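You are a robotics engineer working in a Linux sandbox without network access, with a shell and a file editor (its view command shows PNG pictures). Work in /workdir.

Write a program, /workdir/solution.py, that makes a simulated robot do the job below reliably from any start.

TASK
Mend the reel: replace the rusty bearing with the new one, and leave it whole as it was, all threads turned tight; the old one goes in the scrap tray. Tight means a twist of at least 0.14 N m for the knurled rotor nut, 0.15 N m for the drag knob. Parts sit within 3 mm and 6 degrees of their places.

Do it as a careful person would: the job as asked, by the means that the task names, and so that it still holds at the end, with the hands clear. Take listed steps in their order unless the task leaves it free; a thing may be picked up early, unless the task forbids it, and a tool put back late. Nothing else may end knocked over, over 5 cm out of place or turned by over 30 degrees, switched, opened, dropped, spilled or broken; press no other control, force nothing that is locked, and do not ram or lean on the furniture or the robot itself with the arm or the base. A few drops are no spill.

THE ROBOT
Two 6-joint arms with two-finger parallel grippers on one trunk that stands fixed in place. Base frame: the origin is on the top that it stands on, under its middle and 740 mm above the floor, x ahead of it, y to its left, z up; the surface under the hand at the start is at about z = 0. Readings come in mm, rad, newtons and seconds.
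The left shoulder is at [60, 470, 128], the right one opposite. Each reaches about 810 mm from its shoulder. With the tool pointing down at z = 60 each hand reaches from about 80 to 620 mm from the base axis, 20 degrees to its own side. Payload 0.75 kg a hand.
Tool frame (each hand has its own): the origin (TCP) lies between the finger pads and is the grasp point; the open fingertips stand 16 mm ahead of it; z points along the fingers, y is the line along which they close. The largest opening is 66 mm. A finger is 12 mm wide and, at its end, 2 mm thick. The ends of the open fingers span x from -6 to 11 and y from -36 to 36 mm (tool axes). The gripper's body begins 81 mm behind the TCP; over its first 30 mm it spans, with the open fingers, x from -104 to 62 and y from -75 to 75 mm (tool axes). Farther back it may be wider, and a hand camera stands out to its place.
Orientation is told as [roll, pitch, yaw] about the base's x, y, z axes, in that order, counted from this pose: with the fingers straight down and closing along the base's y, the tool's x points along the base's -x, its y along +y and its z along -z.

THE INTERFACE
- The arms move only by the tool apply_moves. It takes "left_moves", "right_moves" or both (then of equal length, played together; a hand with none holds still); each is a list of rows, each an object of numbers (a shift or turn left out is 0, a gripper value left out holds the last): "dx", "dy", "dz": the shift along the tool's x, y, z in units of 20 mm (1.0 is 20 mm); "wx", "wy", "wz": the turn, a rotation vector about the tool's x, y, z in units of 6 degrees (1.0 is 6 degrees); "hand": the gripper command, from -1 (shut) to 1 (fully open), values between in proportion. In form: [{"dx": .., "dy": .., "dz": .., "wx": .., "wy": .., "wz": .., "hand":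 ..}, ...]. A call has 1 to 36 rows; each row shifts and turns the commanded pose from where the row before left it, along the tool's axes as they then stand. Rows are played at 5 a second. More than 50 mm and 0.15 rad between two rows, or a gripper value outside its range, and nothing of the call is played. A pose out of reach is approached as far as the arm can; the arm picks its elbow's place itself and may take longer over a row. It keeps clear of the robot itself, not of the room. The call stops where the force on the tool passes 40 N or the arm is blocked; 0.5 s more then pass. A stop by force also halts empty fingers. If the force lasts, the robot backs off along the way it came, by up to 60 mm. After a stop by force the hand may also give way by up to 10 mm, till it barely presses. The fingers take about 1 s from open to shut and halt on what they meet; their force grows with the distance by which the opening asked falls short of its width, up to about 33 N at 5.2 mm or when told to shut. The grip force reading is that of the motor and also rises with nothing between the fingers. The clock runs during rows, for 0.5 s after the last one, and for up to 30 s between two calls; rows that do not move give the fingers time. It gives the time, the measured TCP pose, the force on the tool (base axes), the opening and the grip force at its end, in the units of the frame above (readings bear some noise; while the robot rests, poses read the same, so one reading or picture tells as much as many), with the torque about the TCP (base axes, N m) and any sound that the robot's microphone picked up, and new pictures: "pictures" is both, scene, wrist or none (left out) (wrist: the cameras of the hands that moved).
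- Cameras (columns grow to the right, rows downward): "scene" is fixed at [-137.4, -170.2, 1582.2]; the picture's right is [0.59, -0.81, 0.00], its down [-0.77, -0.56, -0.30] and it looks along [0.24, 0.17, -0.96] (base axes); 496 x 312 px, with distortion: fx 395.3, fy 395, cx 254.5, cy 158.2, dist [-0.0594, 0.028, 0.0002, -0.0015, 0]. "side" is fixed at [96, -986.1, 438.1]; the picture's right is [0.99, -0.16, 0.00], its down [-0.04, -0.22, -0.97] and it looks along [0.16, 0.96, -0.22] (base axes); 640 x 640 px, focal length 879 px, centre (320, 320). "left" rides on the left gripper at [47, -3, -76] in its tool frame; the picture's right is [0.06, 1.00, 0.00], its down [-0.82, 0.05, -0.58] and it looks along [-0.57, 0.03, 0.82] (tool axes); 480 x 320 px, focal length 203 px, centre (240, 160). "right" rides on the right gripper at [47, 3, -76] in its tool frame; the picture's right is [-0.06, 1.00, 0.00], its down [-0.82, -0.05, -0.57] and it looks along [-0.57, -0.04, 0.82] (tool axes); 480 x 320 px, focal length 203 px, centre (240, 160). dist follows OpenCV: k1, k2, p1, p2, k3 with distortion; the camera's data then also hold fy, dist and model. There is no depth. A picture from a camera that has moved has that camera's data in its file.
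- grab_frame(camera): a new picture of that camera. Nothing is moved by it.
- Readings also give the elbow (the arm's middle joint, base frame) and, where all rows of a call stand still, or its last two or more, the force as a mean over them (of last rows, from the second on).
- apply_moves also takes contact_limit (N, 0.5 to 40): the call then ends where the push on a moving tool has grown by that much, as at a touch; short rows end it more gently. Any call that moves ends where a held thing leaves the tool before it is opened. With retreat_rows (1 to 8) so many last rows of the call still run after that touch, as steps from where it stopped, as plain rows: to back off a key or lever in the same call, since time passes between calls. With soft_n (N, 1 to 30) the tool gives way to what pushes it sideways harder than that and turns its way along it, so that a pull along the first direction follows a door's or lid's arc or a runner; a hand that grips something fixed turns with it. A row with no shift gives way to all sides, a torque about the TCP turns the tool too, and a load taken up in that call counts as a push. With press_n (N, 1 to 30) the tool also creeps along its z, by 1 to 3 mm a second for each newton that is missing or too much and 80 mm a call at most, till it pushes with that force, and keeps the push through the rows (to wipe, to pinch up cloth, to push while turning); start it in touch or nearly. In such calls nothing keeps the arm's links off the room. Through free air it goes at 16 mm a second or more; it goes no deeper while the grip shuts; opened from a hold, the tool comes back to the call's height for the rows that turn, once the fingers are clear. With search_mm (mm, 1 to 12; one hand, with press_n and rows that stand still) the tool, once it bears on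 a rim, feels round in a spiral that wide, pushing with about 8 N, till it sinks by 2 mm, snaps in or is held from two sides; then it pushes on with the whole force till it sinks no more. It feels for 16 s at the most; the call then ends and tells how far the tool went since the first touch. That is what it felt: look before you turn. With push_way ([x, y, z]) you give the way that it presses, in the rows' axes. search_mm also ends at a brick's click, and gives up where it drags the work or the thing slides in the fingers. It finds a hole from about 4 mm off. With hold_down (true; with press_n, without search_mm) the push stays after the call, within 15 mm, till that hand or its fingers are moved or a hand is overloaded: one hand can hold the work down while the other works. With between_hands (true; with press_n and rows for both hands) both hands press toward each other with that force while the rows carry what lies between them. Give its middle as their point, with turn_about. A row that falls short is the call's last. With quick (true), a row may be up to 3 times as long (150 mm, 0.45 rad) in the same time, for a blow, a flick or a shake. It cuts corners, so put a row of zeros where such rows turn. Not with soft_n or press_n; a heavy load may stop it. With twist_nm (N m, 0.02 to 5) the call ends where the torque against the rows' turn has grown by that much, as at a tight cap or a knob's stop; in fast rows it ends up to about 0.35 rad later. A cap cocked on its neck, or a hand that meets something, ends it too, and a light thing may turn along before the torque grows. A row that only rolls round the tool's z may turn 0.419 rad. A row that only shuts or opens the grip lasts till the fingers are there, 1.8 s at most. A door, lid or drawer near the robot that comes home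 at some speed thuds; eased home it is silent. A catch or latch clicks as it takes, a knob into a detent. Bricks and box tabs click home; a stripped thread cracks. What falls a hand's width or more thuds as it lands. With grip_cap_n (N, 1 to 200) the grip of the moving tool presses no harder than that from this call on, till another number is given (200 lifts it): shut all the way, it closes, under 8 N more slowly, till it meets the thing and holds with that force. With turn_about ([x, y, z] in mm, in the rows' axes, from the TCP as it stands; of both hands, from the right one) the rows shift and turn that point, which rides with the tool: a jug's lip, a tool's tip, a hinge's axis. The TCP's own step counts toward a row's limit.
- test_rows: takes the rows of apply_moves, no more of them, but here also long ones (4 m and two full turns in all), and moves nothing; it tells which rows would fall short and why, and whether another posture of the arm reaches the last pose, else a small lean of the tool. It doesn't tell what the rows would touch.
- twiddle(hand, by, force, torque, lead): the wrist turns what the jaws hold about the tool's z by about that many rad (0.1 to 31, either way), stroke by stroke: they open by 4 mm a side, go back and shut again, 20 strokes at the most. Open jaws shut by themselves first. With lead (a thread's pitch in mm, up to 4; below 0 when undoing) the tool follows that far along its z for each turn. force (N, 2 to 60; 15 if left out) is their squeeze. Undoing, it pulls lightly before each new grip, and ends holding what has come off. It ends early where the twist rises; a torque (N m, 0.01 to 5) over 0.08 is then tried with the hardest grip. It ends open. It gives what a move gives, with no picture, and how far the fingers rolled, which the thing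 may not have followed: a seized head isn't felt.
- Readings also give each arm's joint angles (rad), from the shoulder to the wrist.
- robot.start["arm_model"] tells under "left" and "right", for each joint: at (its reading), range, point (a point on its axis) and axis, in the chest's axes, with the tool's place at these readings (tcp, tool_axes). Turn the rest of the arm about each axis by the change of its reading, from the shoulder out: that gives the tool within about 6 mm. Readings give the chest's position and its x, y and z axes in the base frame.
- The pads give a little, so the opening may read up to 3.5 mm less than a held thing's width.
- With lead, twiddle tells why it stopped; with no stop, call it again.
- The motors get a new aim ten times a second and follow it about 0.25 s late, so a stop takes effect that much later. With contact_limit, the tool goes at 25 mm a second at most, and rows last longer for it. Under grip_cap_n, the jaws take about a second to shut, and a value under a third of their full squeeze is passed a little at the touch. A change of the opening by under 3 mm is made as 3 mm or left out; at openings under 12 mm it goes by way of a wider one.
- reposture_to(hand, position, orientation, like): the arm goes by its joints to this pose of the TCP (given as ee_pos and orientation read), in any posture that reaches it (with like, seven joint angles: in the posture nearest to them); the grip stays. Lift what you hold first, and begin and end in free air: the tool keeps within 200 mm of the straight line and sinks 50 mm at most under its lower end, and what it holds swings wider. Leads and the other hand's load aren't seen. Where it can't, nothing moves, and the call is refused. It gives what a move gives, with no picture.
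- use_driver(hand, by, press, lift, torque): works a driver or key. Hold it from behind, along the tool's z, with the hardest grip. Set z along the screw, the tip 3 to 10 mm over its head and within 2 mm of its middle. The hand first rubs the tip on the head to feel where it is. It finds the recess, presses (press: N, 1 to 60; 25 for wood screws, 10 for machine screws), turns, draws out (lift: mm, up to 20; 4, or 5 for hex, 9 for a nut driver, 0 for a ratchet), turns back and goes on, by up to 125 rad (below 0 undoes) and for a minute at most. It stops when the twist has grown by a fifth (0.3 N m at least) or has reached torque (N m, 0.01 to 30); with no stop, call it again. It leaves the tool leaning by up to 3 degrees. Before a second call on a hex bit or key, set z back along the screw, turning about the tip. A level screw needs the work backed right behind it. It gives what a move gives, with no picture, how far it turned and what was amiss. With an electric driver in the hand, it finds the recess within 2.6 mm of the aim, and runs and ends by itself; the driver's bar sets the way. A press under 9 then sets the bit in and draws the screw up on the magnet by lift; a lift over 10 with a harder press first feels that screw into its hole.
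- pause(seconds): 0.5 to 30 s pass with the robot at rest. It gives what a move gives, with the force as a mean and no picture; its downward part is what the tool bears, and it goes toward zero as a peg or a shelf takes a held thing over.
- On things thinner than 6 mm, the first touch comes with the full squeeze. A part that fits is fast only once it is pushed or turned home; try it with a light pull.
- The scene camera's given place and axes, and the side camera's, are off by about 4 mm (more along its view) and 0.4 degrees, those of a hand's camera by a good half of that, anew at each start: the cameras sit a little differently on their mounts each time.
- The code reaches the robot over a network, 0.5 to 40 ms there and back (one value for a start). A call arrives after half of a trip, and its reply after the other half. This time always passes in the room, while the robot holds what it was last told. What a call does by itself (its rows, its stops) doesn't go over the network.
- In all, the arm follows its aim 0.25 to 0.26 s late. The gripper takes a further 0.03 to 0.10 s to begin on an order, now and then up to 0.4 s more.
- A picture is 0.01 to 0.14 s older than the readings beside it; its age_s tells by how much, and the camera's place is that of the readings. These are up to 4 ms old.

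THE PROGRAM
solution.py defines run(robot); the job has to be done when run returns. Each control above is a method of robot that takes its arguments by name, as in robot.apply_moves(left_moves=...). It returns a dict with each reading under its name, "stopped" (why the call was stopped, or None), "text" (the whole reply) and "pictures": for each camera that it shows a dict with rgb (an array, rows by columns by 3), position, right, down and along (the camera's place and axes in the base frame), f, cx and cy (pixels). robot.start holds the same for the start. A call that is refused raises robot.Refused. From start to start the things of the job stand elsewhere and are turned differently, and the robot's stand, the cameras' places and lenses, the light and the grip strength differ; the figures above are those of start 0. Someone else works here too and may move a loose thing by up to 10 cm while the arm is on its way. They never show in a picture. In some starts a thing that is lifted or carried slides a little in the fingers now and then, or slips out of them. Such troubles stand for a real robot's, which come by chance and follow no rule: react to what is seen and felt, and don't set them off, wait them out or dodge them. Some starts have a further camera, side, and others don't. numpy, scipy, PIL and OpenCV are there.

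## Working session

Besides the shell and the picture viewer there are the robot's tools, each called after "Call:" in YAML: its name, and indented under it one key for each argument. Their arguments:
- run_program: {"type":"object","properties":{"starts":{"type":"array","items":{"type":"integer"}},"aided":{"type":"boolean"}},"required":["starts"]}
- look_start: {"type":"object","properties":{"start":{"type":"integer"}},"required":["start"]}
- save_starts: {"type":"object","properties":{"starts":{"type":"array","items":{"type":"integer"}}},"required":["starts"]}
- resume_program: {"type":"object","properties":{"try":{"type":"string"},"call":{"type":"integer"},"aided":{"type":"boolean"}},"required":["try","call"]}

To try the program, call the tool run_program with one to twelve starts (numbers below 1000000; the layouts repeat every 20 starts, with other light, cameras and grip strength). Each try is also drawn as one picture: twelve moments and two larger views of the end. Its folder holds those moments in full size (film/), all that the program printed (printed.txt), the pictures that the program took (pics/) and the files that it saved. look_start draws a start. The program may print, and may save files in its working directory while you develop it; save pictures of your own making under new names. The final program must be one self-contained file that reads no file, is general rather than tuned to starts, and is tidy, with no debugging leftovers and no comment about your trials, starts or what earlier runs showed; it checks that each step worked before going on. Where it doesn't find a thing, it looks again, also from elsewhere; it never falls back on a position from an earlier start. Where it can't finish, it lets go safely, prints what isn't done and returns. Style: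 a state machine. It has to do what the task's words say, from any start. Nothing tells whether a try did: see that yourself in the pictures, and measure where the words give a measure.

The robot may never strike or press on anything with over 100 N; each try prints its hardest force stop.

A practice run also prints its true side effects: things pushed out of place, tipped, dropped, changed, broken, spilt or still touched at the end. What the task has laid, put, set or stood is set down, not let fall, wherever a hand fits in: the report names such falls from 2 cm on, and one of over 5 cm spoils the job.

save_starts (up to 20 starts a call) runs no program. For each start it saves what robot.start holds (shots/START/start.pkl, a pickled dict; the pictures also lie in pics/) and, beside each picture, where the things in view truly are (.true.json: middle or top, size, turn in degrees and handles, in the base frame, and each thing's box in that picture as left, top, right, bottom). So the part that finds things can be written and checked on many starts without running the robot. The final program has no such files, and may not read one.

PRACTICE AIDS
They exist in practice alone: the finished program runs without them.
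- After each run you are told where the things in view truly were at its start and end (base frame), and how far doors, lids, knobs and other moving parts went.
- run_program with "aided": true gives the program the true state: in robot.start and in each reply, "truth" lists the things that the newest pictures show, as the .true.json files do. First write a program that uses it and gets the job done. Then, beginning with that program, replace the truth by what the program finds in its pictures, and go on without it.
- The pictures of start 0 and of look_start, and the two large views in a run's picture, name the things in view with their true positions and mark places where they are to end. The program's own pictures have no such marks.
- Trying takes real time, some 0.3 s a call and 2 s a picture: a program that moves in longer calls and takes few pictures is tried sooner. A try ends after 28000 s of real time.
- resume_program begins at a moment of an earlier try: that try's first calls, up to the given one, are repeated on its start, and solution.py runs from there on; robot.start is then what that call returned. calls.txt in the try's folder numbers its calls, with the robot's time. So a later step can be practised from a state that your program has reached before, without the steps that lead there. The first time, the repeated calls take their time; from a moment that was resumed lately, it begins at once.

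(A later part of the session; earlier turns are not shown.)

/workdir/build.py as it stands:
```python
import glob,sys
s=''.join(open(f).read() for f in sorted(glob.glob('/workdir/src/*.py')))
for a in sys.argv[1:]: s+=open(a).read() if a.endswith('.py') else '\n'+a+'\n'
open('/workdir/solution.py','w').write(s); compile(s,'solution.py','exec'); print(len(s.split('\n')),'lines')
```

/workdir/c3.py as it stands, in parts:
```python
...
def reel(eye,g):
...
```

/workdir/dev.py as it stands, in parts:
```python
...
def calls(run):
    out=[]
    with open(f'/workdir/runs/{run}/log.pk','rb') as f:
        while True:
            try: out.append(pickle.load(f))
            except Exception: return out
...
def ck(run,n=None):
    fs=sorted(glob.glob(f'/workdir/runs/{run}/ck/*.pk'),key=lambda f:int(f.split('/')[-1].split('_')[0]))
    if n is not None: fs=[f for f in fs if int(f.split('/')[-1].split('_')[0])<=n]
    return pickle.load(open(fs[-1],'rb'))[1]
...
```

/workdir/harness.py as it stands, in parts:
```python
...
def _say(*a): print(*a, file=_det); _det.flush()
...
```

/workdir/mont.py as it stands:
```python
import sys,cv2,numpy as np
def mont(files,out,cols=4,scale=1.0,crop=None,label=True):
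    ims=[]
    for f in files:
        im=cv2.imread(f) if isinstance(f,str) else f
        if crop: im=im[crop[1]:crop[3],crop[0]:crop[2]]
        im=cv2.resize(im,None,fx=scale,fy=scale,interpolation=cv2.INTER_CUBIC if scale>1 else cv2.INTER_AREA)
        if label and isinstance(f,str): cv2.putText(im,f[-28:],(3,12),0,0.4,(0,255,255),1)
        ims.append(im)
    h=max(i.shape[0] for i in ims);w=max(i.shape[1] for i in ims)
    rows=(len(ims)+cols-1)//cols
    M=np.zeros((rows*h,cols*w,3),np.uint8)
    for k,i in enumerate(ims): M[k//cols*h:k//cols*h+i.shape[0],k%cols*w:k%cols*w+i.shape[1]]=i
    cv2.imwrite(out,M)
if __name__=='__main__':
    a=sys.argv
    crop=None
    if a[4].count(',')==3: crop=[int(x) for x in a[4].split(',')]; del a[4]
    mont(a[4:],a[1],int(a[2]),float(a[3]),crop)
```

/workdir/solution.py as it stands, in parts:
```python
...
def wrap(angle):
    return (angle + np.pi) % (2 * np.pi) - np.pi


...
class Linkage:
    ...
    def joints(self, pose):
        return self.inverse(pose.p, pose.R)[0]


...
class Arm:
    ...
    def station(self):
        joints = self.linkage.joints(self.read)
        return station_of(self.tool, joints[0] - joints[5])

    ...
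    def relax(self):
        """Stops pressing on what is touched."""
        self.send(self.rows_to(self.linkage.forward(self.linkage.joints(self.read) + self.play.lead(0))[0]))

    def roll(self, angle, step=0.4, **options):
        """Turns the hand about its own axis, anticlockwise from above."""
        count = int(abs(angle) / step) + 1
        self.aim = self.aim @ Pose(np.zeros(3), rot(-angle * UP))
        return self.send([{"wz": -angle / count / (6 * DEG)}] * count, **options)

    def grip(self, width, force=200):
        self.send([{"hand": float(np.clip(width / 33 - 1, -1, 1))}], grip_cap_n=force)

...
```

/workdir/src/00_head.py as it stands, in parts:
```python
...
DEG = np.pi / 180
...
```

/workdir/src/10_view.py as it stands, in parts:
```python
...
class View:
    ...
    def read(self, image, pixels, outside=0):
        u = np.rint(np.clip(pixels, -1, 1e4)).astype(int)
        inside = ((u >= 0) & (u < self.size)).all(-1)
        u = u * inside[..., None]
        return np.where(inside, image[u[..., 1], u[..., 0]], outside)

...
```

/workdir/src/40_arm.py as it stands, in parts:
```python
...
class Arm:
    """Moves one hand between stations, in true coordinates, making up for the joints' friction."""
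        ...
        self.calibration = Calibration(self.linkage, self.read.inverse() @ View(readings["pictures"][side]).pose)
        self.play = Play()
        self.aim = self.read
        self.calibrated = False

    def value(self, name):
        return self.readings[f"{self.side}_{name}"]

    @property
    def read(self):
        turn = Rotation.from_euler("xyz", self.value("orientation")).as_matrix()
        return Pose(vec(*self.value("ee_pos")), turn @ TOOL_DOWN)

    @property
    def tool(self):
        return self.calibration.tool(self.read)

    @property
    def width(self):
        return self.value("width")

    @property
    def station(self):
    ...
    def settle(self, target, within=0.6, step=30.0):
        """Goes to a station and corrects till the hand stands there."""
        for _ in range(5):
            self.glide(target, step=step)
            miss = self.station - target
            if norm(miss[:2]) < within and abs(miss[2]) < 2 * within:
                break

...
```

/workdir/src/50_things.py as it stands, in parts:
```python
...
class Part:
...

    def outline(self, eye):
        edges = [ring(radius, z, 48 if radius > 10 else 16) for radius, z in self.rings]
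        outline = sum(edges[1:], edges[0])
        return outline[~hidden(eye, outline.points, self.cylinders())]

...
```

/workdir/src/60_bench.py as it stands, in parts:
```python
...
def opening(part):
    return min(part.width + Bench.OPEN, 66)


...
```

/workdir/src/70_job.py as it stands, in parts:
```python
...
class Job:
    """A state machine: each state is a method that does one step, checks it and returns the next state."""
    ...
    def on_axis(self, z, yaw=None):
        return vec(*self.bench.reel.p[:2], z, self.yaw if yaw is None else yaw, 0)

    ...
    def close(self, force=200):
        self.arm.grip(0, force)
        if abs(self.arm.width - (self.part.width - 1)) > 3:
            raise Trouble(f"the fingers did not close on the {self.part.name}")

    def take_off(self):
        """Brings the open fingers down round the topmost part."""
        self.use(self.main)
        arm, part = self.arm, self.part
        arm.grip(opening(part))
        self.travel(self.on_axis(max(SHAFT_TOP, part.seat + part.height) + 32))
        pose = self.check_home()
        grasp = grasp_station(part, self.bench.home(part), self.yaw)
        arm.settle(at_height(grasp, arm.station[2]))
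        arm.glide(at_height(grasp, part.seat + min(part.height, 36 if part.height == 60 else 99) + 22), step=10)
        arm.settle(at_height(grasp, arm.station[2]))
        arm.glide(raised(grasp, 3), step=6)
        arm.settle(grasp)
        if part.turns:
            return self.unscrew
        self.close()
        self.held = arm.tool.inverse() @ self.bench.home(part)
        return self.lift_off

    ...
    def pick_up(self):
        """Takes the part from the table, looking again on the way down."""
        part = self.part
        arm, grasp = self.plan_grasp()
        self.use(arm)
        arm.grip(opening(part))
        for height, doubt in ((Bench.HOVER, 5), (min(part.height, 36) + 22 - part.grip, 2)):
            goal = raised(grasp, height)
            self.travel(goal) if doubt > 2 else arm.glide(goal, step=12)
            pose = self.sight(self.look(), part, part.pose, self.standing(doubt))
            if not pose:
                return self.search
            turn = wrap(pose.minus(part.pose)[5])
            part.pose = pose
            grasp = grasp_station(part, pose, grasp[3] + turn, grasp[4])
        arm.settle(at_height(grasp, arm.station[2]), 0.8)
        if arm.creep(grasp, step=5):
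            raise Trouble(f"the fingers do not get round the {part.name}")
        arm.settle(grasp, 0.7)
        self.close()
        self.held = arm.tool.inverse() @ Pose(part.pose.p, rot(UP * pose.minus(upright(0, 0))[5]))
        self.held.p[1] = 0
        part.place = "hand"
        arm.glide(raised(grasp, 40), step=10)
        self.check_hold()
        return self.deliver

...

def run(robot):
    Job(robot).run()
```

```bash
cd /workdir; grep -v ' reel sup' runs/015_start0/detail.txt | cut -c1-170
```

```text
#438 t=557 choose rusty bearing
#438 t=557 pick_up new bearing
  #438 grasp right [ 188.9 -124.5   23.5    1.3    0. ] 72.15394279280254 | st [  69.2 -170.5   97.2] [78.5 -1.3] F [ 0.7  0.  -2.2] Tz 0.03 w 43.7 0.2
  #441 new bearing sup 0.10 n 10 [4.4 2.1 0. ] [ 0. -0.  0.] 
#441 t=561 search new bearing
  #442 search sup 0.93 n 97 [ 48.9 -62.6  -0.1] [0.  0.1 0. ] 
#442 t=562 pick_up new bearing
  #442 grasp right [ 238.1 -187.3   23.4    1.     0. ] 75.6996369906926 | st [-126.  -217.4   89. ] [73.4 -0. ] F [0.1 1.2 1.7] Tz 0.02 w 43.7 0.2
  #445 new bearing sup 0.90 n 92 [-0.   0.5 -0.6] [-0.1  0.1 -0. ] 
  #447 new bearing sup 0.88 n 90 [-0.2  0.6 -0.2] [-0.2  0.1 -0. ] 
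  #459 held new bearing sup 0.85 n 68 [-0.1 -0.4  1.1] [-1.6  1.1 -0. ] ('held', array([ 0.8, -0.1, 21.7]), np.float64(1.3))
#459 t=580 deliver new bearing
#459 t=580 put_down new bearing
  #469 down [ 0.8  2.7 -0.4 -0.  -0.   2.9] | st [-197.1  -92.3   21.4] [44.8  2. ] F [ 0.1 -0.3 -0.3] Tz 0.0 w 26.2 33.1
  #473 new bearing sup 0.90 n 93 [-0.3 -0.5 -0.8] [-0.2  0.  -0. ] 
#473 t=596 choose new bearing
#473 t=596 pick_up new bearing
  #473 grasp left [118.3  -0.1  22.7   0.8   0. ] 18.362013767715766 | st [-198.4  -94.3   86.1] [44.9  1.4] F [-0.1 -0.3 -3.2] Tz 0.02 w 43.3 0.0
  #477 new bearing sup 0.92 n 94 [ 0.5 -0.1 -1.4] [-0.1  0.1 -0. ] 
  #479 new bearing sup 0.97 n 100 [-0.1  0.1  0.5] [-0.1  0.1  0. ] 
  #493 held new bearing sup 0.89 n 71 [-0.3 -0.2  0.4] [-0.9  1.   0. ] ('held', array([-0.6,  0.1, 21.6]), np.float64(1.3))
#493 t=623 deliver new bearing
#493 t=623 slide_on new bearing
  #495 held new bearing sup 0.96 n 77 [-0.2 -0.   0.2] [ 0.   0.4 -0. ] ('held', array([-0.4,  0.1, 21.5]), np.float64(1.7))
  #540 slide 0 [ 0.6 -0.  -1.4] | st [ -0.5   0.1 115. ] [-0.1  1.8] F [ 0.4  0.1 17.4] Tz -0.02 w 26.0 33.5
  #545 new bearing sup 0.71 n 72 [0.2 0.3 0.9] [-0.2  0.4  0. ] 
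#545 t=668 choose new bearing
#545 t=668 pick_up rotor
  #545 grasp left [184.1  90.4  28.2  -0.    0. ] 14.169966811916801 | st [ -0.4   0.6 221.9] [-0.5 -0.2] F [ 3.6 -6.2  2.1] Tz 0.01 w 43.0 0.1
  #548 rotor sup 0.77 n 114 [ 0.2 -0.1 -0.3] [-0.  0.  0.] 
  #550 rotor sup 0.72 n 106 [0.3 0.1 0.2] [ 0.2 -0.1  0.6] 
  #563 held rotor sup 0.82 n 105 [0.4 0.  0. ] [ 0.3 -0.5  1.1] ('held', array([ 0.4,  0. , 26.7]), np.float64(-0.5))
#563 t=688 deliver rotor
#563 t=688 slide_on rotor
  #565 held rotor sup 0.77 n 99 [ 0.  -0.1 -0.2] [-0.2  0.  -0.4] ('held', array([ 0.4, -0. , 26.9]), np.float64(-0.5))
  #611 slide 0 [ 0.8 -0.4 -0.6] | st [  1.3  -0.2 116.3] [-0.2 -0.2] F [-0.5  0.  15.4] Tz -0.02 w 55.0 32.8
  #616 rotor sup 0.76 n 112 [-0.1 -0.   0.4] [ 0.7 -0.   0.4] 
#616 t=732 choose rotor
#616 t=732 pick_up rotor nut
  #616 grasp left [434.7 201.7  39.5  -0.    0. ] 19.424149658818912 | st [  0.8  -1.  222.5] [-0.2 -0.1] F [-3.1  4.1 -1.4] Tz 0.01 w 65.9 0.0
  #619 rotor nut sup 0.89 n 70 [-1.  -0.2  1.2] [ 0. -0. -0.] 
  #621 rotor nut sup 0.89 n 75 [-0.1  0.  -0.8] [ 0.  -0.2 -0. ] 
  #636 held rotor nut sup 0.94 n 65 [ 0.9  0.3 -0.3] [ 0.4 -0.4 -0. ] ('held', array([ 0.7,  0.3, 40.9]), np.float64(-0.1))
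#636 t=752 deliver rotor nut
#636 t=752 slide_on rotor nut
  #638 held rotor nut sup 0.97 n 66 [-0.1  0.1 -0. ] [0.3 0.2 0. ] ('held', array([ 0.9,  0.4, 40.9]), np.float64(0.1))
  #672 slide 0 [0.3 0.3 6.1] | st [  0.9   0.1 166. ] [-0.4  0.3] F [ 3.  -4.1  4.9] Tz 0.02 w 26.0 33.3
#672 t=782 screw_on rotor nut
  #673 screw 0 False | st [ -0.3   0.5 165.2] [-205.1   -0.3] F [ 3.3 -3.1  2.5] Tz 0.09 w 26.0 33.1
  #679 screw 1 False | st [  0.8  -0.1 164. ] [-205.2   -0.8] F [ 4.6 -7.3 -8.1] Tz 0.05 w 26.5 12.8
  #685 screw 2 False | st [  1.   -0.2 162.7] [-205.6   -0.7] F [ 4.4 -8.7 -5. ] Tz 0.03 w 26.5 13.0
  #691 screw 3 False | st [ -0.    0.3 161.7] [-204.8    0. ] F [ 1.3 -0.9  7.5] Tz 0.04 w 26.5 12.6
  #698 screw 4 False | st [  0.6   0.1 161.4] [-204.7   -0.5] F [ 4.2 -6.3 -2.6] Tz 0.03 w 26.5 12.7
  #708 screw 5 False | st [  0.6  -0.1 160.8] [-205.2   -0.1] F [ 2.2 -1.7  3.7] Tz 0.03 w 26.5 12.4
  #716 screw 6 False | st [ -0.7   0.5 159.6] [-205.3   -0.1] F [-0.5  1.   5.2] Tz 0.06 w 26.7 12.6
  #725 screw 7 True | st [ -1.4   4.  157.7] [-69.3  -0.3] F [-3.7  4.9  0.6] Tz -0.18 w 26.5 13.0
  #729 rotor nut sup 0.85 n 68 [-0.1  0.2  3.1] [-0.3 -0.4 -0. ] 
#729 t=876 choose rotor nut
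#729 t=876 pick_up spool
  #729 grasp left [198.5 203.6  43.8  -0.    0. ] 26.272079923976776 | st [ -0.4   0.1 220.4] [ 1. -0.] F [ 3.5 -5.1  2.5] Tz -0.02 w 43.3 0.1
  #732 spool sup 0.97 n 78 [ 1.3 -0.3  0. ] [ 0.1 -0.3 -0. ] 
  #734 spool sup 0.91 n 67 [0.2 0.1 0.1] [-0.  -0.3 -0. ] 
Traceback (most recent call last):
  File "solution.py", line 1488, in run
    while state: state = job.step(state)
                         ~~~~~~~~^^^^^^^
  File "solution.py", line 1477, in _stepped
    return _step(self, state)
  File "solution.py", line 1025, in step
    return state()
  File "solution.py", line 1366, in pick_up
    raise Trouble(f"the fingers do not get round the {part.name}")
sol.Trouble: the fingers do not get round the spool
```

```bash
cd /workdir; cat > tr.py <<'E'
from dev import *
run=sys.argv[1]; a0,a1=int(sys.argv[2]),int(sys.argv[3]); job=ck(run,a1); off=job.bench.reel.p*[1,1,0]
for n,name,k,r in calls(run):
    if a0<=n<=a1 and name=='apply_moves':
        a=[a for a in job.arms if a.side+'_moves' in k][0]; a.readings=r; s=a.station; rows=k[a.side+'_moves']
        d=np.sum([[x.get(q,0) for q in ('dx','dy','dz','wx','wy','wz')] for x in rows],0)*[20,20,20,6,6,6]
        np.set_printoptions(precision=1)
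        print(n,a.side[0],len(rows),'cmd',d,'st',s[:3]-off,s[3:]/DEG,'F',np.array(a.value('ft_force')),'Tz',a.value('ft_torque')[2],'w',a.width,a.value('finger_force'),(r['stopped'] or '')[:60])
E
python tr.py 015_start0 722 739; python -c "
from mont import mont
mont(['runs/015_start0/o/%04d.jpg'%i for i in (729,732,734)],'v/a.jpg',3,.66)"
```

```text
722 l 1 cmd [ 3.8 -2.2 -4.9  0.5  0.9 -0. ] st [ -0.1  -0.8 158.2] [94.1 -0. ] F [-3.   6.3 -2.8] Tz -0.01 w 42.6 0.0 
723 l 1 cmd [0 0 0 0 0 0] st [  0.4  -1.  158.5] [94.1 -0. ] F [-3.9  5.3 -0.3] Tz 0.0 w 26.5 11.7 
724 l 1 cmd [-4.8  2.1 -9.4  0.6  1.2 -0. ] st [  0.2  -0.8 158.4] [94.1 -0.5] F [ 5.  -8.   2.2] Tz 0.01 w 26.5 16.3 
725 l 14 cmd [  0.    0.    0.    0.    0.  300.1] st [ -1.4   4.  157.7] [-69.3  -0.3] F [-3.7  4.9  0.6] Tz -0.18 w 26.5 13.0 stopped in row 10 (left hand): the torque grew by the amount
726 l 1 cmd [0 0 0 0 0 0] st [ -1.    2.6 157.9] [-68.2   0.2] F [0.1 0.7 1.6] Tz -0.03 w 43.3 0.0 
727 l 8 cmd [ -5.8   2.4 -61.3  -0.1   0.3  -0.3] st [  1.3  -1.7 220.6] [-67.9   0.4] F [-4.2  4.8 -3.4] Tz 0.03 w 43.3 0.1 
728 l 13 cmd [  6.2   4.5  -9.6   0.8  -0.8 -69.2] st [ -0.4  -0.  220.3] [ 1. -0.] F [ 3.5 -6.7  1.9] Tz -0.04 w 43.3 0.1 
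729 l 1 cmd [0. 0. 0. 0. 0. 0.] st [ -0.4   0.1 220.4] [ 1. -0.] F [ 3.5 -5.1  2.5] Tz -0.02 w 43.3 0.1 
730 l 1 cmd [0 0 0 0 0 0] st [ -0.5   0.3 220.3] [1.  0.1] F [ 4.6 -6.3  3.6] Tz -0.05 w 65.9 0.0 
731 l 12 cmd [115.7 108.  110.5   1.3  -0.3   1.7] st [-116.9  104.2  109.8] [0.6 0.7] F [ 2.3 -4.3  0.1] Tz 0.02 w 65.9 0.1 
732 l 1 cmd [0. 0. 0. 0. 0. 0.] st [-117.   104.3  109.7] [0.6 0.7] F [ 1.7 -3.6  0. ] Tz 0.01 w 65.9 0.0 
733 l 7 cmd [ 2.6  2.9 62.5 -2.2  1.7  0.1] st [-116.2  105.9   62.3] [1.  0.4] F [-2.6  2.5 29.1] Tz 0.08 w 65.9 0.3 
734 l 1 cmd [0. 0. 0. 0. 0. 0.] st [-116.2  105.9   62.3] [1.  0.4] F [-1.5  3.3 30.6] Tz 0.06 w 65.9 0.6 
735 l 1 cmd [ -1.6   4.6 -12.3   0.9  -0.4  -0. ] st [-115.6  110.1   62. ] [ 0.7 -0. ] F [ 0.6 -4.3  2. ] Tz -0.01 w 65.9 0.0 
736 l 1 cmd [-3.9 -5.7  4.6 -1.   0.2  0.5] st [-113.3  107.4   62. ] [0.6 0. ] F [-4.8  4.   9.8] Tz 0.1 w 65.9 0.0 
737 l 1 cmd [ 5.   5.9 -4.4  0.5 -0.3  0.7] st [-115.  110.   62.] [-0.2  0. ] F [ 1.8 -4.   2.4] Tz 0.01 w 65.9 0.1 
738 l 1 cmd [-1.8  1.4 -0.2 -0.   0.  -0.5] st [-115.3  111.7   61.7] [-0.4  0.2] F [ 1.7 -4.2  0.6] Tz 0.03 w 65.9 0.1 
739 l 1 cmd [ 0.9 -2.4 14.3 -0.6  0.8 -0.2] st [-113.9  109.    62.1] [0.  0.3] F [-2.8  2.3 33.9] Tz 0.04 w 65.9 0.1 
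```

View /workdir/v/a.jpg

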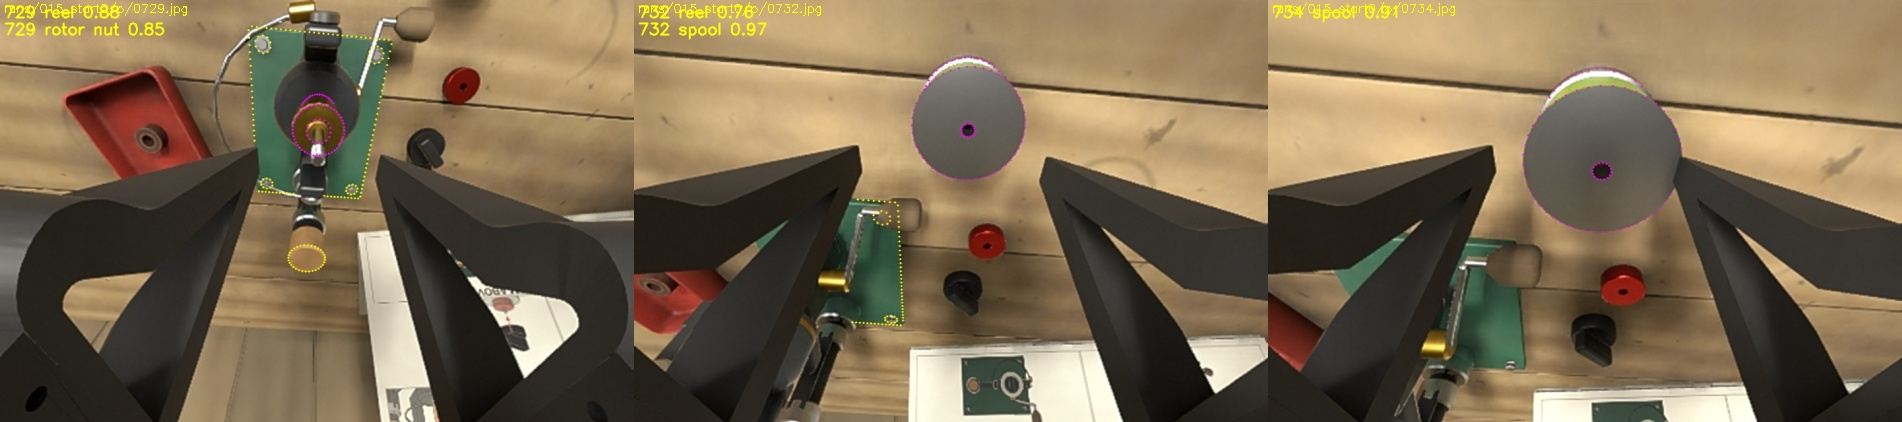

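```bash
cd /workdir; cat > exp/g1.py <<'E'
def _h(job):
    a=job.arm; a.readings=dict(a.readings, **{k:v for k,v in job.robot.start.items() if k!='pictures'}); a.aim=a.read
    a.relax()
    def st(tag):
        q=a.linkage.joints(a.read); qa=a.linkage.joints(a.aim)
        _say(tag,'yaw %.1f lag %.0f mrad Tz %.2f'%(a.station[3]/DEG,1000*wrap(qa-q)[5],a.value('ft_torque')[2]),a.station[:3]-job.bench.reel.p,a.value('finger_force'),job.robot.last.get('sound'))
    a.roll(-100*DEG); st('fast')
    for i in range(12): a.roll(-5*DEG); st('in')
    for i in range(14): a.roll(-2*DEG); st('in2')
    for f in (20,25,200):
        a.grip(0,f); st('grip')
        for i in range(5): a.roll(-2*DEG); st('in2')
    for i in range(22): a.roll(1*DEG); st('out')
_HOOK=_h
E
python build.py harness.py exp/g1.py "_RESUME=('015_start0',672)"; sed -i "s/_RESUME=('015_start0',672)/_RESUME=('015_start0',672)/" solution.py
```

```text
1510 lines
```

Call:
resume_program:
  try: "015_start0"
  call: 724
  aided: true

```text
start 0: the program ran to its end; ended at 922 s after 68 calls; force stops 0; side effects: none; picture: runs/016_start0/film.png
truly, at the start (base frame, mm): new bearing middle [173.0, -117.0, 8.0], turned -44.0 degrees; reel rotor middle [300.0, 84.0, 120.0], turned -90.0 degrees; loaded spool middle [300.0, 100.0, 149.0], turned -90.0 degrees; drag pack middle [300.0, 100.0, 178.0], turned -90.0 degrees; drag knob middle [300.0, 100.0, 198.0], turned -90.0 degrees; scrap tray inside top [369.0, -74.0, 4.0], turned 19.0 degrees; scrap tray middle [369.0, -74.0, 15.0], turned 19.0 degrees
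truly, at the end (base frame, mm): new bearing middle [300.0, 100.0, 103.0], turned -104.0 degrees; reel rotor middle [300.0, 84.0, 120.0], turned -89.0 degrees; loaded spool middle [182.0, 211.0, 23.0], turned -90.0 degrees; drag pack middle [292.0, 241.0, 6.0], turned -90.0 degrees; knurled rotor nut middle [378.0, 210.0, 14.0], turned 95.0 degrees; drag knob middle [334.0, 238.0, 14.0], turned 45.0 degrees; rusty bearing middle [369.0, -74.0, 12.0], turned -17.0 degrees; scrap tray inside top [369.0, -73.0, 4.0], turned 19.0 degrees; leaflet middle [543.0, 396.0, 133.0], turned -79.0 degrees; scrap tray middle [369.0, -73.0, 15.0], turned 19.0 degrees
```

```bash
cd /workdir; cat runs/016_start0/detail.txt | cut -c1-170
```

```text
fast yaw -6.0 lag 3 mrad Tz -0.02 [114.2 112.5 113.4] 6.7 None
in yaw -11.4 lag -4 mrad Tz 0.02 [114.1 112.6 113.7] 7.2 None
in yaw -16.0 lag 2 mrad Tz 0.01 [114.2 112.4 113.9] 6.7 None
in yaw -21.2 lag -2 mrad Tz 0.02 [113.9 112.6 114.3] 6.1 None
in yaw -26.1 lag 0 mrad Tz -0.02 [113.9 112.6 114.4] 6.1 None
in yaw -31.4 lag -4 mrad Tz 0.02 [113.9 112.7 114.6] 6.4 None
in yaw -36.1 lag 1 mrad Tz 0.03 [113.9 112.6 114.8] 6.2 None
in yaw -41.1 lag -0 mrad Tz 0.01 [114.  112.8 114.8] 6.6 None
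in yaw -46.0 lag 2 mrad Tz 0.01 [114.  112.8 114.9] 5.8 None
in yaw -51.3 lag -4 mrad Tz 0.01 [114.1 112.8 115.1] 6.2 None
in yaw -56.4 lag -5 mrad Tz 0.02 [114.1 112.8 115.2] 6.5 None
in yaw -61.3 lag -3 mrad Tz 0.01 [114.1 112.9 115.2] 5.5 None
in yaw -66.2 lag -3 mrad Tz -0.01 [114.1 112.9 115.3] 6.1 None
in2 yaw -68.1 lag -0 mrad Tz 0.04 [114.3 113.  115.3] 6.8 None
in2 yaw -70.2 lag -3 mrad Tz 0.01 [114.3 112.9 115.4] 6.4 None
in2 yaw -72.2 lag -3 mrad Tz 0.03 [114.3 113.  115.4] 6.4 None
in2 yaw -74.2 lag -3 mrad Tz 0.00 [114.3 113.  115.5] 6.5 None
in2 yaw -76.4 lag -6 mrad Tz 0.05 [114.3 113.1 115.6] 6.2 None
in2 yaw -78.4 lag -6 mrad Tz 0.01 [114.3 113.  115.7] 6.5 None
in2 yaw -80.3 lag -5 mrad Tz 0.02 [114.4 113.1 116.2] 6.2 None
in2 yaw -82.2 lag -3 mrad Tz 0.00 [114.4 113.1 116.3] 6.4 None
in2 yaw -84.2 lag -3 mrad Tz 0.00 [114.4 113.1 116.4] 6.0 None
in2 yaw -86.1 lag -1 mrad Tz 0.01 [114.4 113.1 116.4] 6.2 None
in2 yaw -88.4 lag -6 mrad Tz 0.02 [114.4 113.1 116.5] 5.9 None
in2 yaw -90.2 lag -3 mrad Tz 0.01 [114.5 113.  116.6] 6.4 None
in2 yaw -92.1 lag -1 mrad Tz -0.01 [114.6 113.  116.6] 5.9 None
in2 yaw -94.2 lag -3 mrad Tz 0.00 [114.7 112.9 116.6] 5.7 None
grip yaw -94.4 lag -7 mrad Tz 0.03 [114.7 112.9 116.6] 6.5 None
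in2 yaw -96.1 lag -1 mrad Tz 0.02 [114.5 113.  116.7] 7.0 None
in2 yaw -98.2 lag -2 mrad Tz 0.01 [114.4 112.8 116.8] 6.4 None
in2 yaw -100.1 lag 0 mrad Tz -0.01 [114.1 113.1 116.9] 6.0 None
in2 yaw -102.3 lag -4 mrad Tz 0.00 [114.3 112.8 117. ] 6.5 None
in2 yaw -104.1 lag -0 mrad Tz 0.02 [114.  113.  117.1] 6.3 None
grip yaw -104.1 lag -0 mrad Tz -0.02 [114.1 113.  117.2] 6.5 None
in2 yaw -106.2 lag -2 mrad Tz 0.04 [114.1 112.9 117.3] 6.5 None
in2 yaw -108.3 lag -6 mrad Tz 0.00 [114.5 112.8 117.3] 5.6 None
in2 yaw -110.2 lag -2 mrad Tz 0.01 [114.3 113.1 117.4] 6.6 None
in2 yaw -112.1 lag -2 mrad Tz 0.01 [114.9 112.8 117.5] 6.3 None
in2 yaw -114.3 lag -4 mrad Tz -0.01 [114.8 112.8 117.6] 6.3 None
grip yaw -114.3 lag -4 mrad Tz 0.03 [114.9 112.8 117.8] 6.3 None
in2 yaw -116.2 lag -2 mrad Tz 0.00 [114.7 112.9 117.8] 6.6 None
in2 yaw -118.1 lag -0 mrad Tz 0.03 [114.7 113.  117.8] 6.3 None
in2 yaw -120.0 lag 2 mrad Tz 0.05 [114.7 113.  117.9] 6.1 None
in2 yaw -122.3 lag -5 mrad Tz 0.02 [114.6 112.9 118. ] 6.7 None
in2 yaw -123.9 lag 1 mrad Tz 0.04 [114.6 112.8 118.1] 5.9 None
out yaw -123.7 lag -11 mrad Tz -0.03 [114.5 112.9 118.2] 6.2 None
out yaw -122.9 lag -14 mrad Tz 0.00 [114.5 112.7 118.4] 6.5 None
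out yaw -121.9 lag -15 mrad Tz 0.02 [115.1 112.4 118.7] 6.7 None
out yaw -120.8 lag -13 mrad Tz 0.03 [115.  112.5 118.7] 6.1 None
out yaw -119.8 lag -13 mrad Tz -0.02 [115.  112.5 118.7] 5.6 None
out yaw -118.7 lag -10 mrad Tz -0.01 [114.9 112.6 118.7] 6.2 None
out yaw -117.6 lag -9 mrad Tz -0.02 [114.9 112.6 118.7] 6.9 None
out yaw -116.7 lag -10 mrad Tz 0.01 [114.8 112.6 118.8] 5.5 None
out yaw -115.8 lag -12 mrad Tz -0.02 [114.8 112.7 118.8] 6.5 None
out yaw -114.6 lag -9 mrad Tz -0.01 [114.7 112.7 118.8] 6.3 None
out yaw -113.6 lag -9 mrad Tz 0.01 [114.7 112.7 118.9] 5.8 None
out yaw -112.7 lag -10 mrad Tz -0.01 [114.7 112.6 119. ] 6.5 None
out yaw -111.9 lag -14 mrad Tz 0.02 [114.7 112.6 119.1] 6.7 None
out yaw -110.5 lag -7 mrad Tz 0.00 [114.7 112.7 119.1] 6.2 None
out yaw -109.6 lag -8 mrad Tz -0.01 [114.7 112.7 119.1] 6.3 None
out yaw -108.6 lag -9 mrad Tz 0.01 [114.7 112.7 119.2] 6.2 None
out yaw -107.7 lag -11 mrad Tz 0.01 [114.8 112.5 119.4] 6.2 None
out yaw -106.8 lag -11 mrad Tz -0.04 [114.8 112.6 119.5] 6.1 None
out yaw -105.7 lag -11 mrad Tz -0.01 [114.8 112.6 119.6] 6.6 None
out yaw -104.8 lag -11 mrad Tz -0.01 [114.8 112.5 119.6] 6.2 None
out yaw -103.6 lag -8 mrad Tz -0.03 [114.8 112.5 119.7] 6.4 None
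out yaw -102.6 lag -8 mrad Tz 0.01 [114.8 112.5 119.7] 6.8 None
```

```bash
cd /workdir; wc -l runs/01[3-6]_start0/calls.txt; for n in 437 440 630 672 723 724; do sed -n "${n}p" runs/015_start0/calls.txt | cut -c1-200; done; echo; sed -n '1,3p;622,636p;720,727p' runs/016_start0/calls.txt | cut -c1-160; python tr.py 015_start0 626 636; python - <<'E'
import sys; sys.path.insert(0,'/workdir')
from dev import *
r=calls('016_start0')[0][3]; print({k:v for k,v in r.items() if k.startswith('left') or k=='t'})
E
```

```text
  440 runs/013_start0/calls.txt
  441 runs/014_start0/calls.txt
  739 runs/015_start0/calls.txt
  792 runs/016_start0/calls.txt
 2412 total
437 556.0 s apply_moves
440 560.6 s apply_moves
630 746.7 s apply_moves
672 782.4 s apply_moves
723 866.2 s apply_moves
724 866.9 s apply_moves

1 3.4 s apply_moves
2 4.3 s apply_moves
3 4.3 s grab_frame
622 740.8 s apply_moves
623 741.5 s apply_moves
624 742.3 s apply_moves
625 743.1 s apply_moves
626 743.8 s apply_moves
627 744.5 s apply_moves
628 745.3 s apply_moves
629 746.0 s apply_moves
630 746.7 s apply_moves
631 747.5 s apply_moves
632 748.2 s apply_moves
633 748.9 s apply_moves
634 750.0 s apply_moves
635 751.8 s apply_moves
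636 752.5 s apply_moves
720 867.2 s apply_moves
721 867.9 s apply_moves
722 868.6 s apply_moves
723 871.1 s apply_moves
724 871.9 s apply_moves
725 872.6 s apply_moves
726 874.1 s apply_moves
727 874.8 s apply_moves
626 l 1 cmd [ 0.3 -0.1  4.1 -0.   0.   0. ] st [118.6 109.3  47.8] [-0.2 -0. ] F [ 0.6 -0.9  2. ] Tz 0.03 w 43.0 0.1 
627 l 1 cmd [ 0.1 -0.2  3.9  0.   0.   0. ] st [117.8 110.1  43.5] [-0.1 -0. ] F [ 1.8 -0.8  1.9] Tz 0.0 w 43.0 0.1 
628 l 1 cmd [-1.1 -1.1  3.2  0.1 -0.1  0. ] st [118.  110.   39.4] [-0.1 -0.2] F [-0.3  0.6  1.6] Tz 0.0 w 43.0 0.2 
629 l 1 cmd [-0. -0. -0.  0. -0. -0.] st [118.  110.   39.2] [-0.1 -0.2] F [-0.7 -0.3  2.2] Tz 0.01 w 43.0 0.0 
630 l 1 cmd [-0.  0.  0.  0. -0.  0.] st [117.9 110.1  39. ] [-0.1 -0.2] F [0.1 1.1 1.5] Tz -0.02 w 43.0 0.0 
631 l 1 cmd [-2.7 -1.9 -2.6  0.3 -0.4 -0. ] st [118.7 110.   38.2] [-0.2 -0.1] F [-3.5  2.8  1. ] Tz 0.0 w 43.0 0.1 
632 l 1 cmd [ -3.   -1.3 -17.5   1.3  -1.8  -0.1] st [119.8 109.3  39.9] [-0.2  0.3] F [ 0.7 -1.1 -1.6] Tz 0.02 w 43.0 0.1 
633 l 1 cmd [ 1.5  1.2 -0.  -0.3  0.4 -0. ] st [119.6 109.2  40.7] [-0.2  0.2] F [ 1.3 -1.6 -2.5] Tz -0.02 w 43.0 0.0 
634 l 1 cmd [0 0 0 0 0 0] st [120.1 109.8  41.5] [-0.3  0.3] F [ 2.  -3.1 -0.1] Tz -0.01 w 26.0 33.1 
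635 l 6 cmd [ -0.6   1.6 -40.3  -0.1  -0.   -0.2] st [117.9 110.4  79.5] [-0.3 -0.2] F [-1.   0.1 -3.5] Tz 0.01 w 26.0 33.4 
636 l 1 cmd [0. 0. 0. 0. 0. 0.] st [117.9 110.6  80.4] [-0.4 -0.2] F [-1.1  1.6 -3.6] Tz -0.01 w 26.0 33.1 
{'t': 871.9, 'left_ee_pos': [415.0, 212.0, 112.6], 'left_orientation': [-0.005, -0.051, 1.649], 'left_ft_force': [5.3, -4.5, 0.6], 'left_ft_torque': [0.14, 0.1, 0.01], 'left_width': 0.0, 'left_finger_force': 6.3, 'left_joint angles': [0.646, 0.337, 0.0, 1.503, -0.042, 1.332, 2.306], 'left_elbow': [184.0, 376.3, 392.0], "left joints allow a turn about the tool's z of": [5.236, -0.698]}
```

View /workdir/runs/016_start0/film.png

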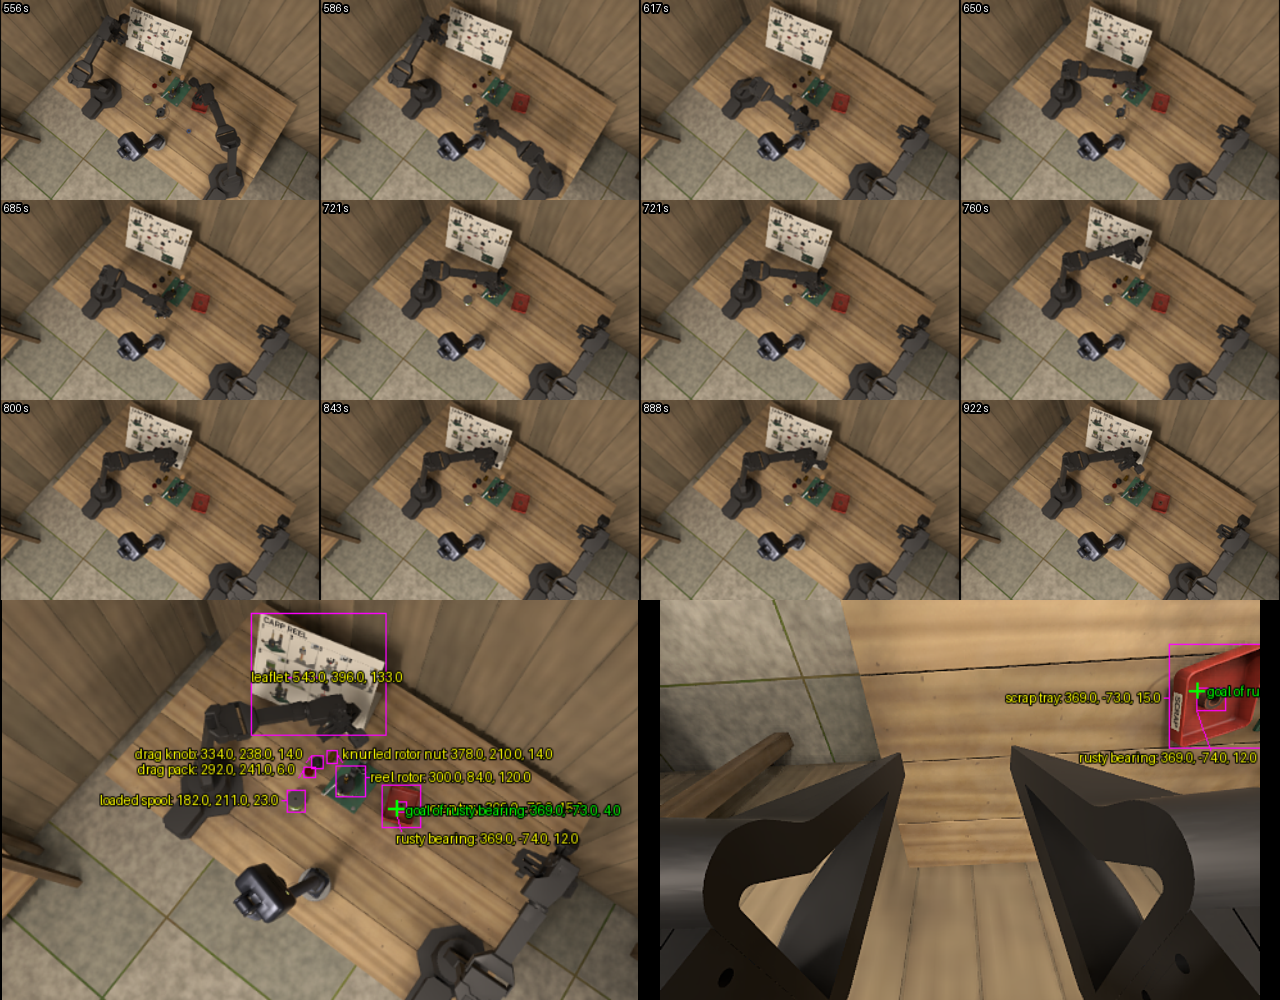

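```bash
cd /workdir; paste <(sed -n '634,642p' runs/015_start0/calls.txt) <(sed -n '634,642p' runs/016_start0/calls.txt); python tr.py 015_start0 637 640; ls runs/016_start0 runs/016_start0/film; head -c 600 runs/016_start0/printed.txt; python - <<'E'
a=[float(l.split()[1]) for l in open('/workdir/runs/015_start0/calls.txt')]; b=[float(l.split()[1]) for l in open('/workdir/runs/016_start0/calls.txt')]
p=0
for i,(x,y) in enumerate(zip(a,b)):
    if abs(x-y-p)>.15: p=x-y; print(i+1,x,y)
E
```

```text
634 750.0 s apply_moves	634 750.0 s apply_moves
635 751.8 s apply_moves	635 751.8 s apply_moves
636 752.5 s apply_moves	636 752.5 s apply_moves
637 756.6 s apply_moves	637 755.0 s apply_moves
638 757.3 s apply_moves	638 755.8 s apply_moves
639 758.2 s apply_moves	639 756.7 s apply_moves
640 758.9 s apply_moves	640 757.4 s apply_moves
641 759.7 s apply_moves	641 758.1 s apply_moves
642 760.4 s apply_moves	642 758.8 s apply_moves
637 l 16 cmd [ 118.3  -96.7 -172.8    0.8   -0.3   -1.5] st [  2.8  -0.6 250.6] [0.1 0.3] F [ 4.6 -7.   2.7] Tz -0.02 w 26.0 33.2 
638 l 1 cmd [0. 0. 0. 0. 0. 0.] st [  2.7  -0.5 250.7] [0.  0.3] F [ 5.3 -6.2  3.1] Tz 0.0 w 26.0 33.3 
639 l 1 cmd [ 1.8  0.5  5.7 -0.2  0.1  0.2] st [  1.1   0.9 245.4] [0.1 0.3] F [ 4.2 -6.8  3.8] Tz 0.0 w 26.0 33.1 
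640 l 1 cmd [-2.1 -5.2 12.3 -1.6  0.9  0.1] st [  1.    0.3 243.8] [0.1 0.2] F [-3.9  6.8 -5.1] Tz 0.01 w 26.0 33.1 
runs/016_start0:
calls.txt
detail.txt
film
film.png
log.pk
printed.txt
solution.py

runs/016_start0/film:
00_556s.png
01_586s.png
02_617s.png
03_650s.png
04_685s.png
05_721s.png
06_721s.png
07_760s.png
08_800s.png
09_843s.png
10_888s.png
11_922s.png
637 756.6 755.0
673 784.8 783.0
674 785.7 784.4
677 791.5 791.1
680 797.3 796.5
683 802.9 803.1
686 807.8 808.5
689 813.4 815.2
696 825.1 828.1
699 830.9 833.6
706 839.6 843.2
709 845.4 848.6
714 852.6 856.8
715 853.3 857.7
717 858.4 862.4
723 866.2 871.1
725 869.3 872.6
726 870.2 874.1
727 872.3 874.8
728 875.5 875.6
730 877.3 877.0
731 880.3 877.7
733 883.1 879.2
735 884.9 880.6
```

```bash
cd /workdir; python - <<'E'
s=open('src/50_things.py').read()
s=s.replace('''    def outline(self, eye):
        edges = [ring''','''    @property
    def top(self):
        """The height of the face that the fingers have to pass."""
        return max(z for _, z in self.rings) if self.height > 40 else self.height

    def outline(self, eye):
        edges = [ring''',1)
open('src/50_things.py','w').write(s)
s=open('src/70_job.py').read()
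s=s.replace("part.seat + min(part.height, 36 if part.height == 60 else 99) + 22","part.seat + part.top + 24")
s=s.replace("min(part.height, 36) + 22 - part.grip","part.top + 26 - part.grip")
open('src/70_job.py','w').write(s)
s=open('harness.py').read()
s=s.replace("def run(robot):",'''_fr = open('fr.pk', 'wb'); _glide = Arm.glide
def _gl(a, *t, **k):
    pl = a.play.learn; W = [None]; s0 = a.station
    def ln(w, *r): W[0] = w; pl(w, *r)
    a.play.learn = ln
    try: _glide(a, *t, **k)
    finally: del a.play.learn
    q = a.linkage.joints(a.read)
    _pk.dump(dict(n=a.robot.n, side=a.side, t=t[-1], s0=s0, s=a.station, q=q, w=W[0], lag=a.linkage.joints(a.aim) - q, k=k, F=a.value('ft_force')), _fr); _fr.flush()
Arm.glide = _gl
def run(robot):''')
open('harness.py','w').write(s)
E
cat > exp/g1.py <<'E'
def _probe(job):
    a=job.arm; part=job.part
    def sweep(tag,n,d):
        T=[];Y=[];G=[]
        for i in range(n):
            a.roll(d*DEG); T.append(int(round(100*a.value('ft_torque')[2]))); Y.append(a.station[3]/DEG); G.append(int(1000*wrap(a.linkage.joints(a.aim)-a.linkage.joints(a.read))[5]))
        _say('PROBE',tag,'f',a.value('finger_force'),'Tz',T,'lag',G,'yaw %.1f'%Y[-1],a.station[:3]-job.bench.reel.p)
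    def regrip(f):
        a.grip(opening(part)); a.settle(job.on_axis(part.seat+part.grip,-60*DEG),.7); job.close(f)
    regrip(200); sweep('out',14,1); a.roll(20*DEG)
    for f in (8,15,22):
        regrip(f)
        if f==8: sweep('in8',14,-4)
        sweep('in%d'%f,12,-1.5)
    regrip(200); sweep('out',14,1); sweep('in full',14,-2)
    a.grip(opening(part))
_un=Job.unscrew
def unscrew(job): _probe(job); return _un(job)
Job.unscrew=unscrew
E
python build.py harness.py exp/g1.py
```

```text
1528 lines
```

Call:
run_program:
  starts: [1,7]
  aided: true

```text
start 1: the program ran to its end; ended at 239 s after 197 calls; force stops 0; side effects: rl knob is still touched; picture: runs/017_start1/film.png
truly, at the start (base frame, mm): new bearing middle [157.0, -1.0, 8.0], turned 50.0 degrees; reel rotor middle [200.0, 84.0, 120.0], turned -90.0 degrees; loaded spool middle [200.0, 100.0, 149.0], turned -90.0 degrees; drag pack middle [200.0, 100.0, 178.0], turned -90.0 degrees; drag knob middle [200.0, 100.0, 198.0], turned -90.0 degrees; scrap tray inside top [270.0, -110.0, 4.0], turned -69.0 degrees; leaflet middle [369.0, 416.0, 133.0], turned -74.0 degrees
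truly, at the end (base frame, mm): new bearing middle [157.0, -1.0, 8.0], turned 50.0 degrees; reel rotor middle [200.0, 84.0, 120.0], turned -90.0 degrees; loaded spool middle [200.0, 100.0, 149.0], turned -90.0 degrees; drag pack middle [200.0, 99.0, 178.0], turned -88.0 degrees; drag knob middle [200.0, 100.0, 204.0], turned -169.0 degrees; scrap tray inside top [270.0, -110.0, 4.0], turned -69.0 degrees; scrap tray middle [270.0, -110.0, 15.0], turned -69.0 degrees; leaflet middle [369.0, 416.0, 133.0], turned -74.0 degrees
Traceback (most recent call last):
  File "solution.py", line 1505, in run
    L = _Log(robot); job = Job(L); job.run()
                                   ~~~~~~~^^
  File "solution.py", line 1027, in run
    state = self.step(state)
  File "solution.py", line 1482, in _stepped
    return _step(self, state)
  File "solution.py", line 1030, in step
    return state()
  File "solution.py", line 1234, in lift_off
    raise Trouble(f"the {part.name} sticks on the shaft")
sol.Trouble: the drag knob sticks on the shaft

calls 197 t 239.4

start 7: the program ran to its end; ended at 1270 s after 1109 calls; force stops 0; side effects: none; picture: runs/017_start7/film.png
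truly, at the start (base frame, mm): new bearing middle [212.0, -61.0, 8.0], turned 147.0 degrees; reel rotor middle [200.0, 34.0, 120.0], turned -90.0 degrees; loaded spool middle [200.0, 50.0, 149.0], turned -90.0 degrees; drag pack middle [200.0, 50.0, 178.0], turned -90.0 degrees; drag knob middle [200.0, 50.0, 198.0], turned -90.0 degrees; scrap tray inside top [162.0, -180.0, 4.0], turned -29.0 degrees; leaflet middle [508.0, 264.0, 133.0], turned -95.0 degrees
truly, at the end (base frame, mm): new bearing middle [200.0, 50.0, 103.0], turned 178.0 degrees; reel rotor middle [200.0, 35.0, 120.0], turned -90.0 degrees; loaded spool middle [199.0, 50.0, 149.0], turned -85.0 degrees; drag pack middle [200.0, 51.0, 178.0], turned -88.0 degrees; drag knob middle [200.0, 50.0, 198.0], turned 63.0 degrees; rusty bearing middle [164.0, -180.0, 12.0], turned -59.0 degrees; scrap tray inside top [162.0, -180.0, 4.0], turned -29.0 degrees; leaflet middle [508.0, 264.0, 133.0], turned -95.0 degrees
  #912 STOP stopped in row 12 (left hand): the torque grew by the amount asked; the commanded pose is now the measured one ['stopped in row 12 (left hand): the torque grew by the amount asked; the commanded pose is now the measured one']
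  #1104 STOP stopped in row 9 (left hand): the torque grew by the amount asked; the commanded pose is now the measured one ['stopped in row 9 (left hand): the torque grew by the amount asked; the commanded pose is now the measured one']
calls 1109 t 1269.5
```

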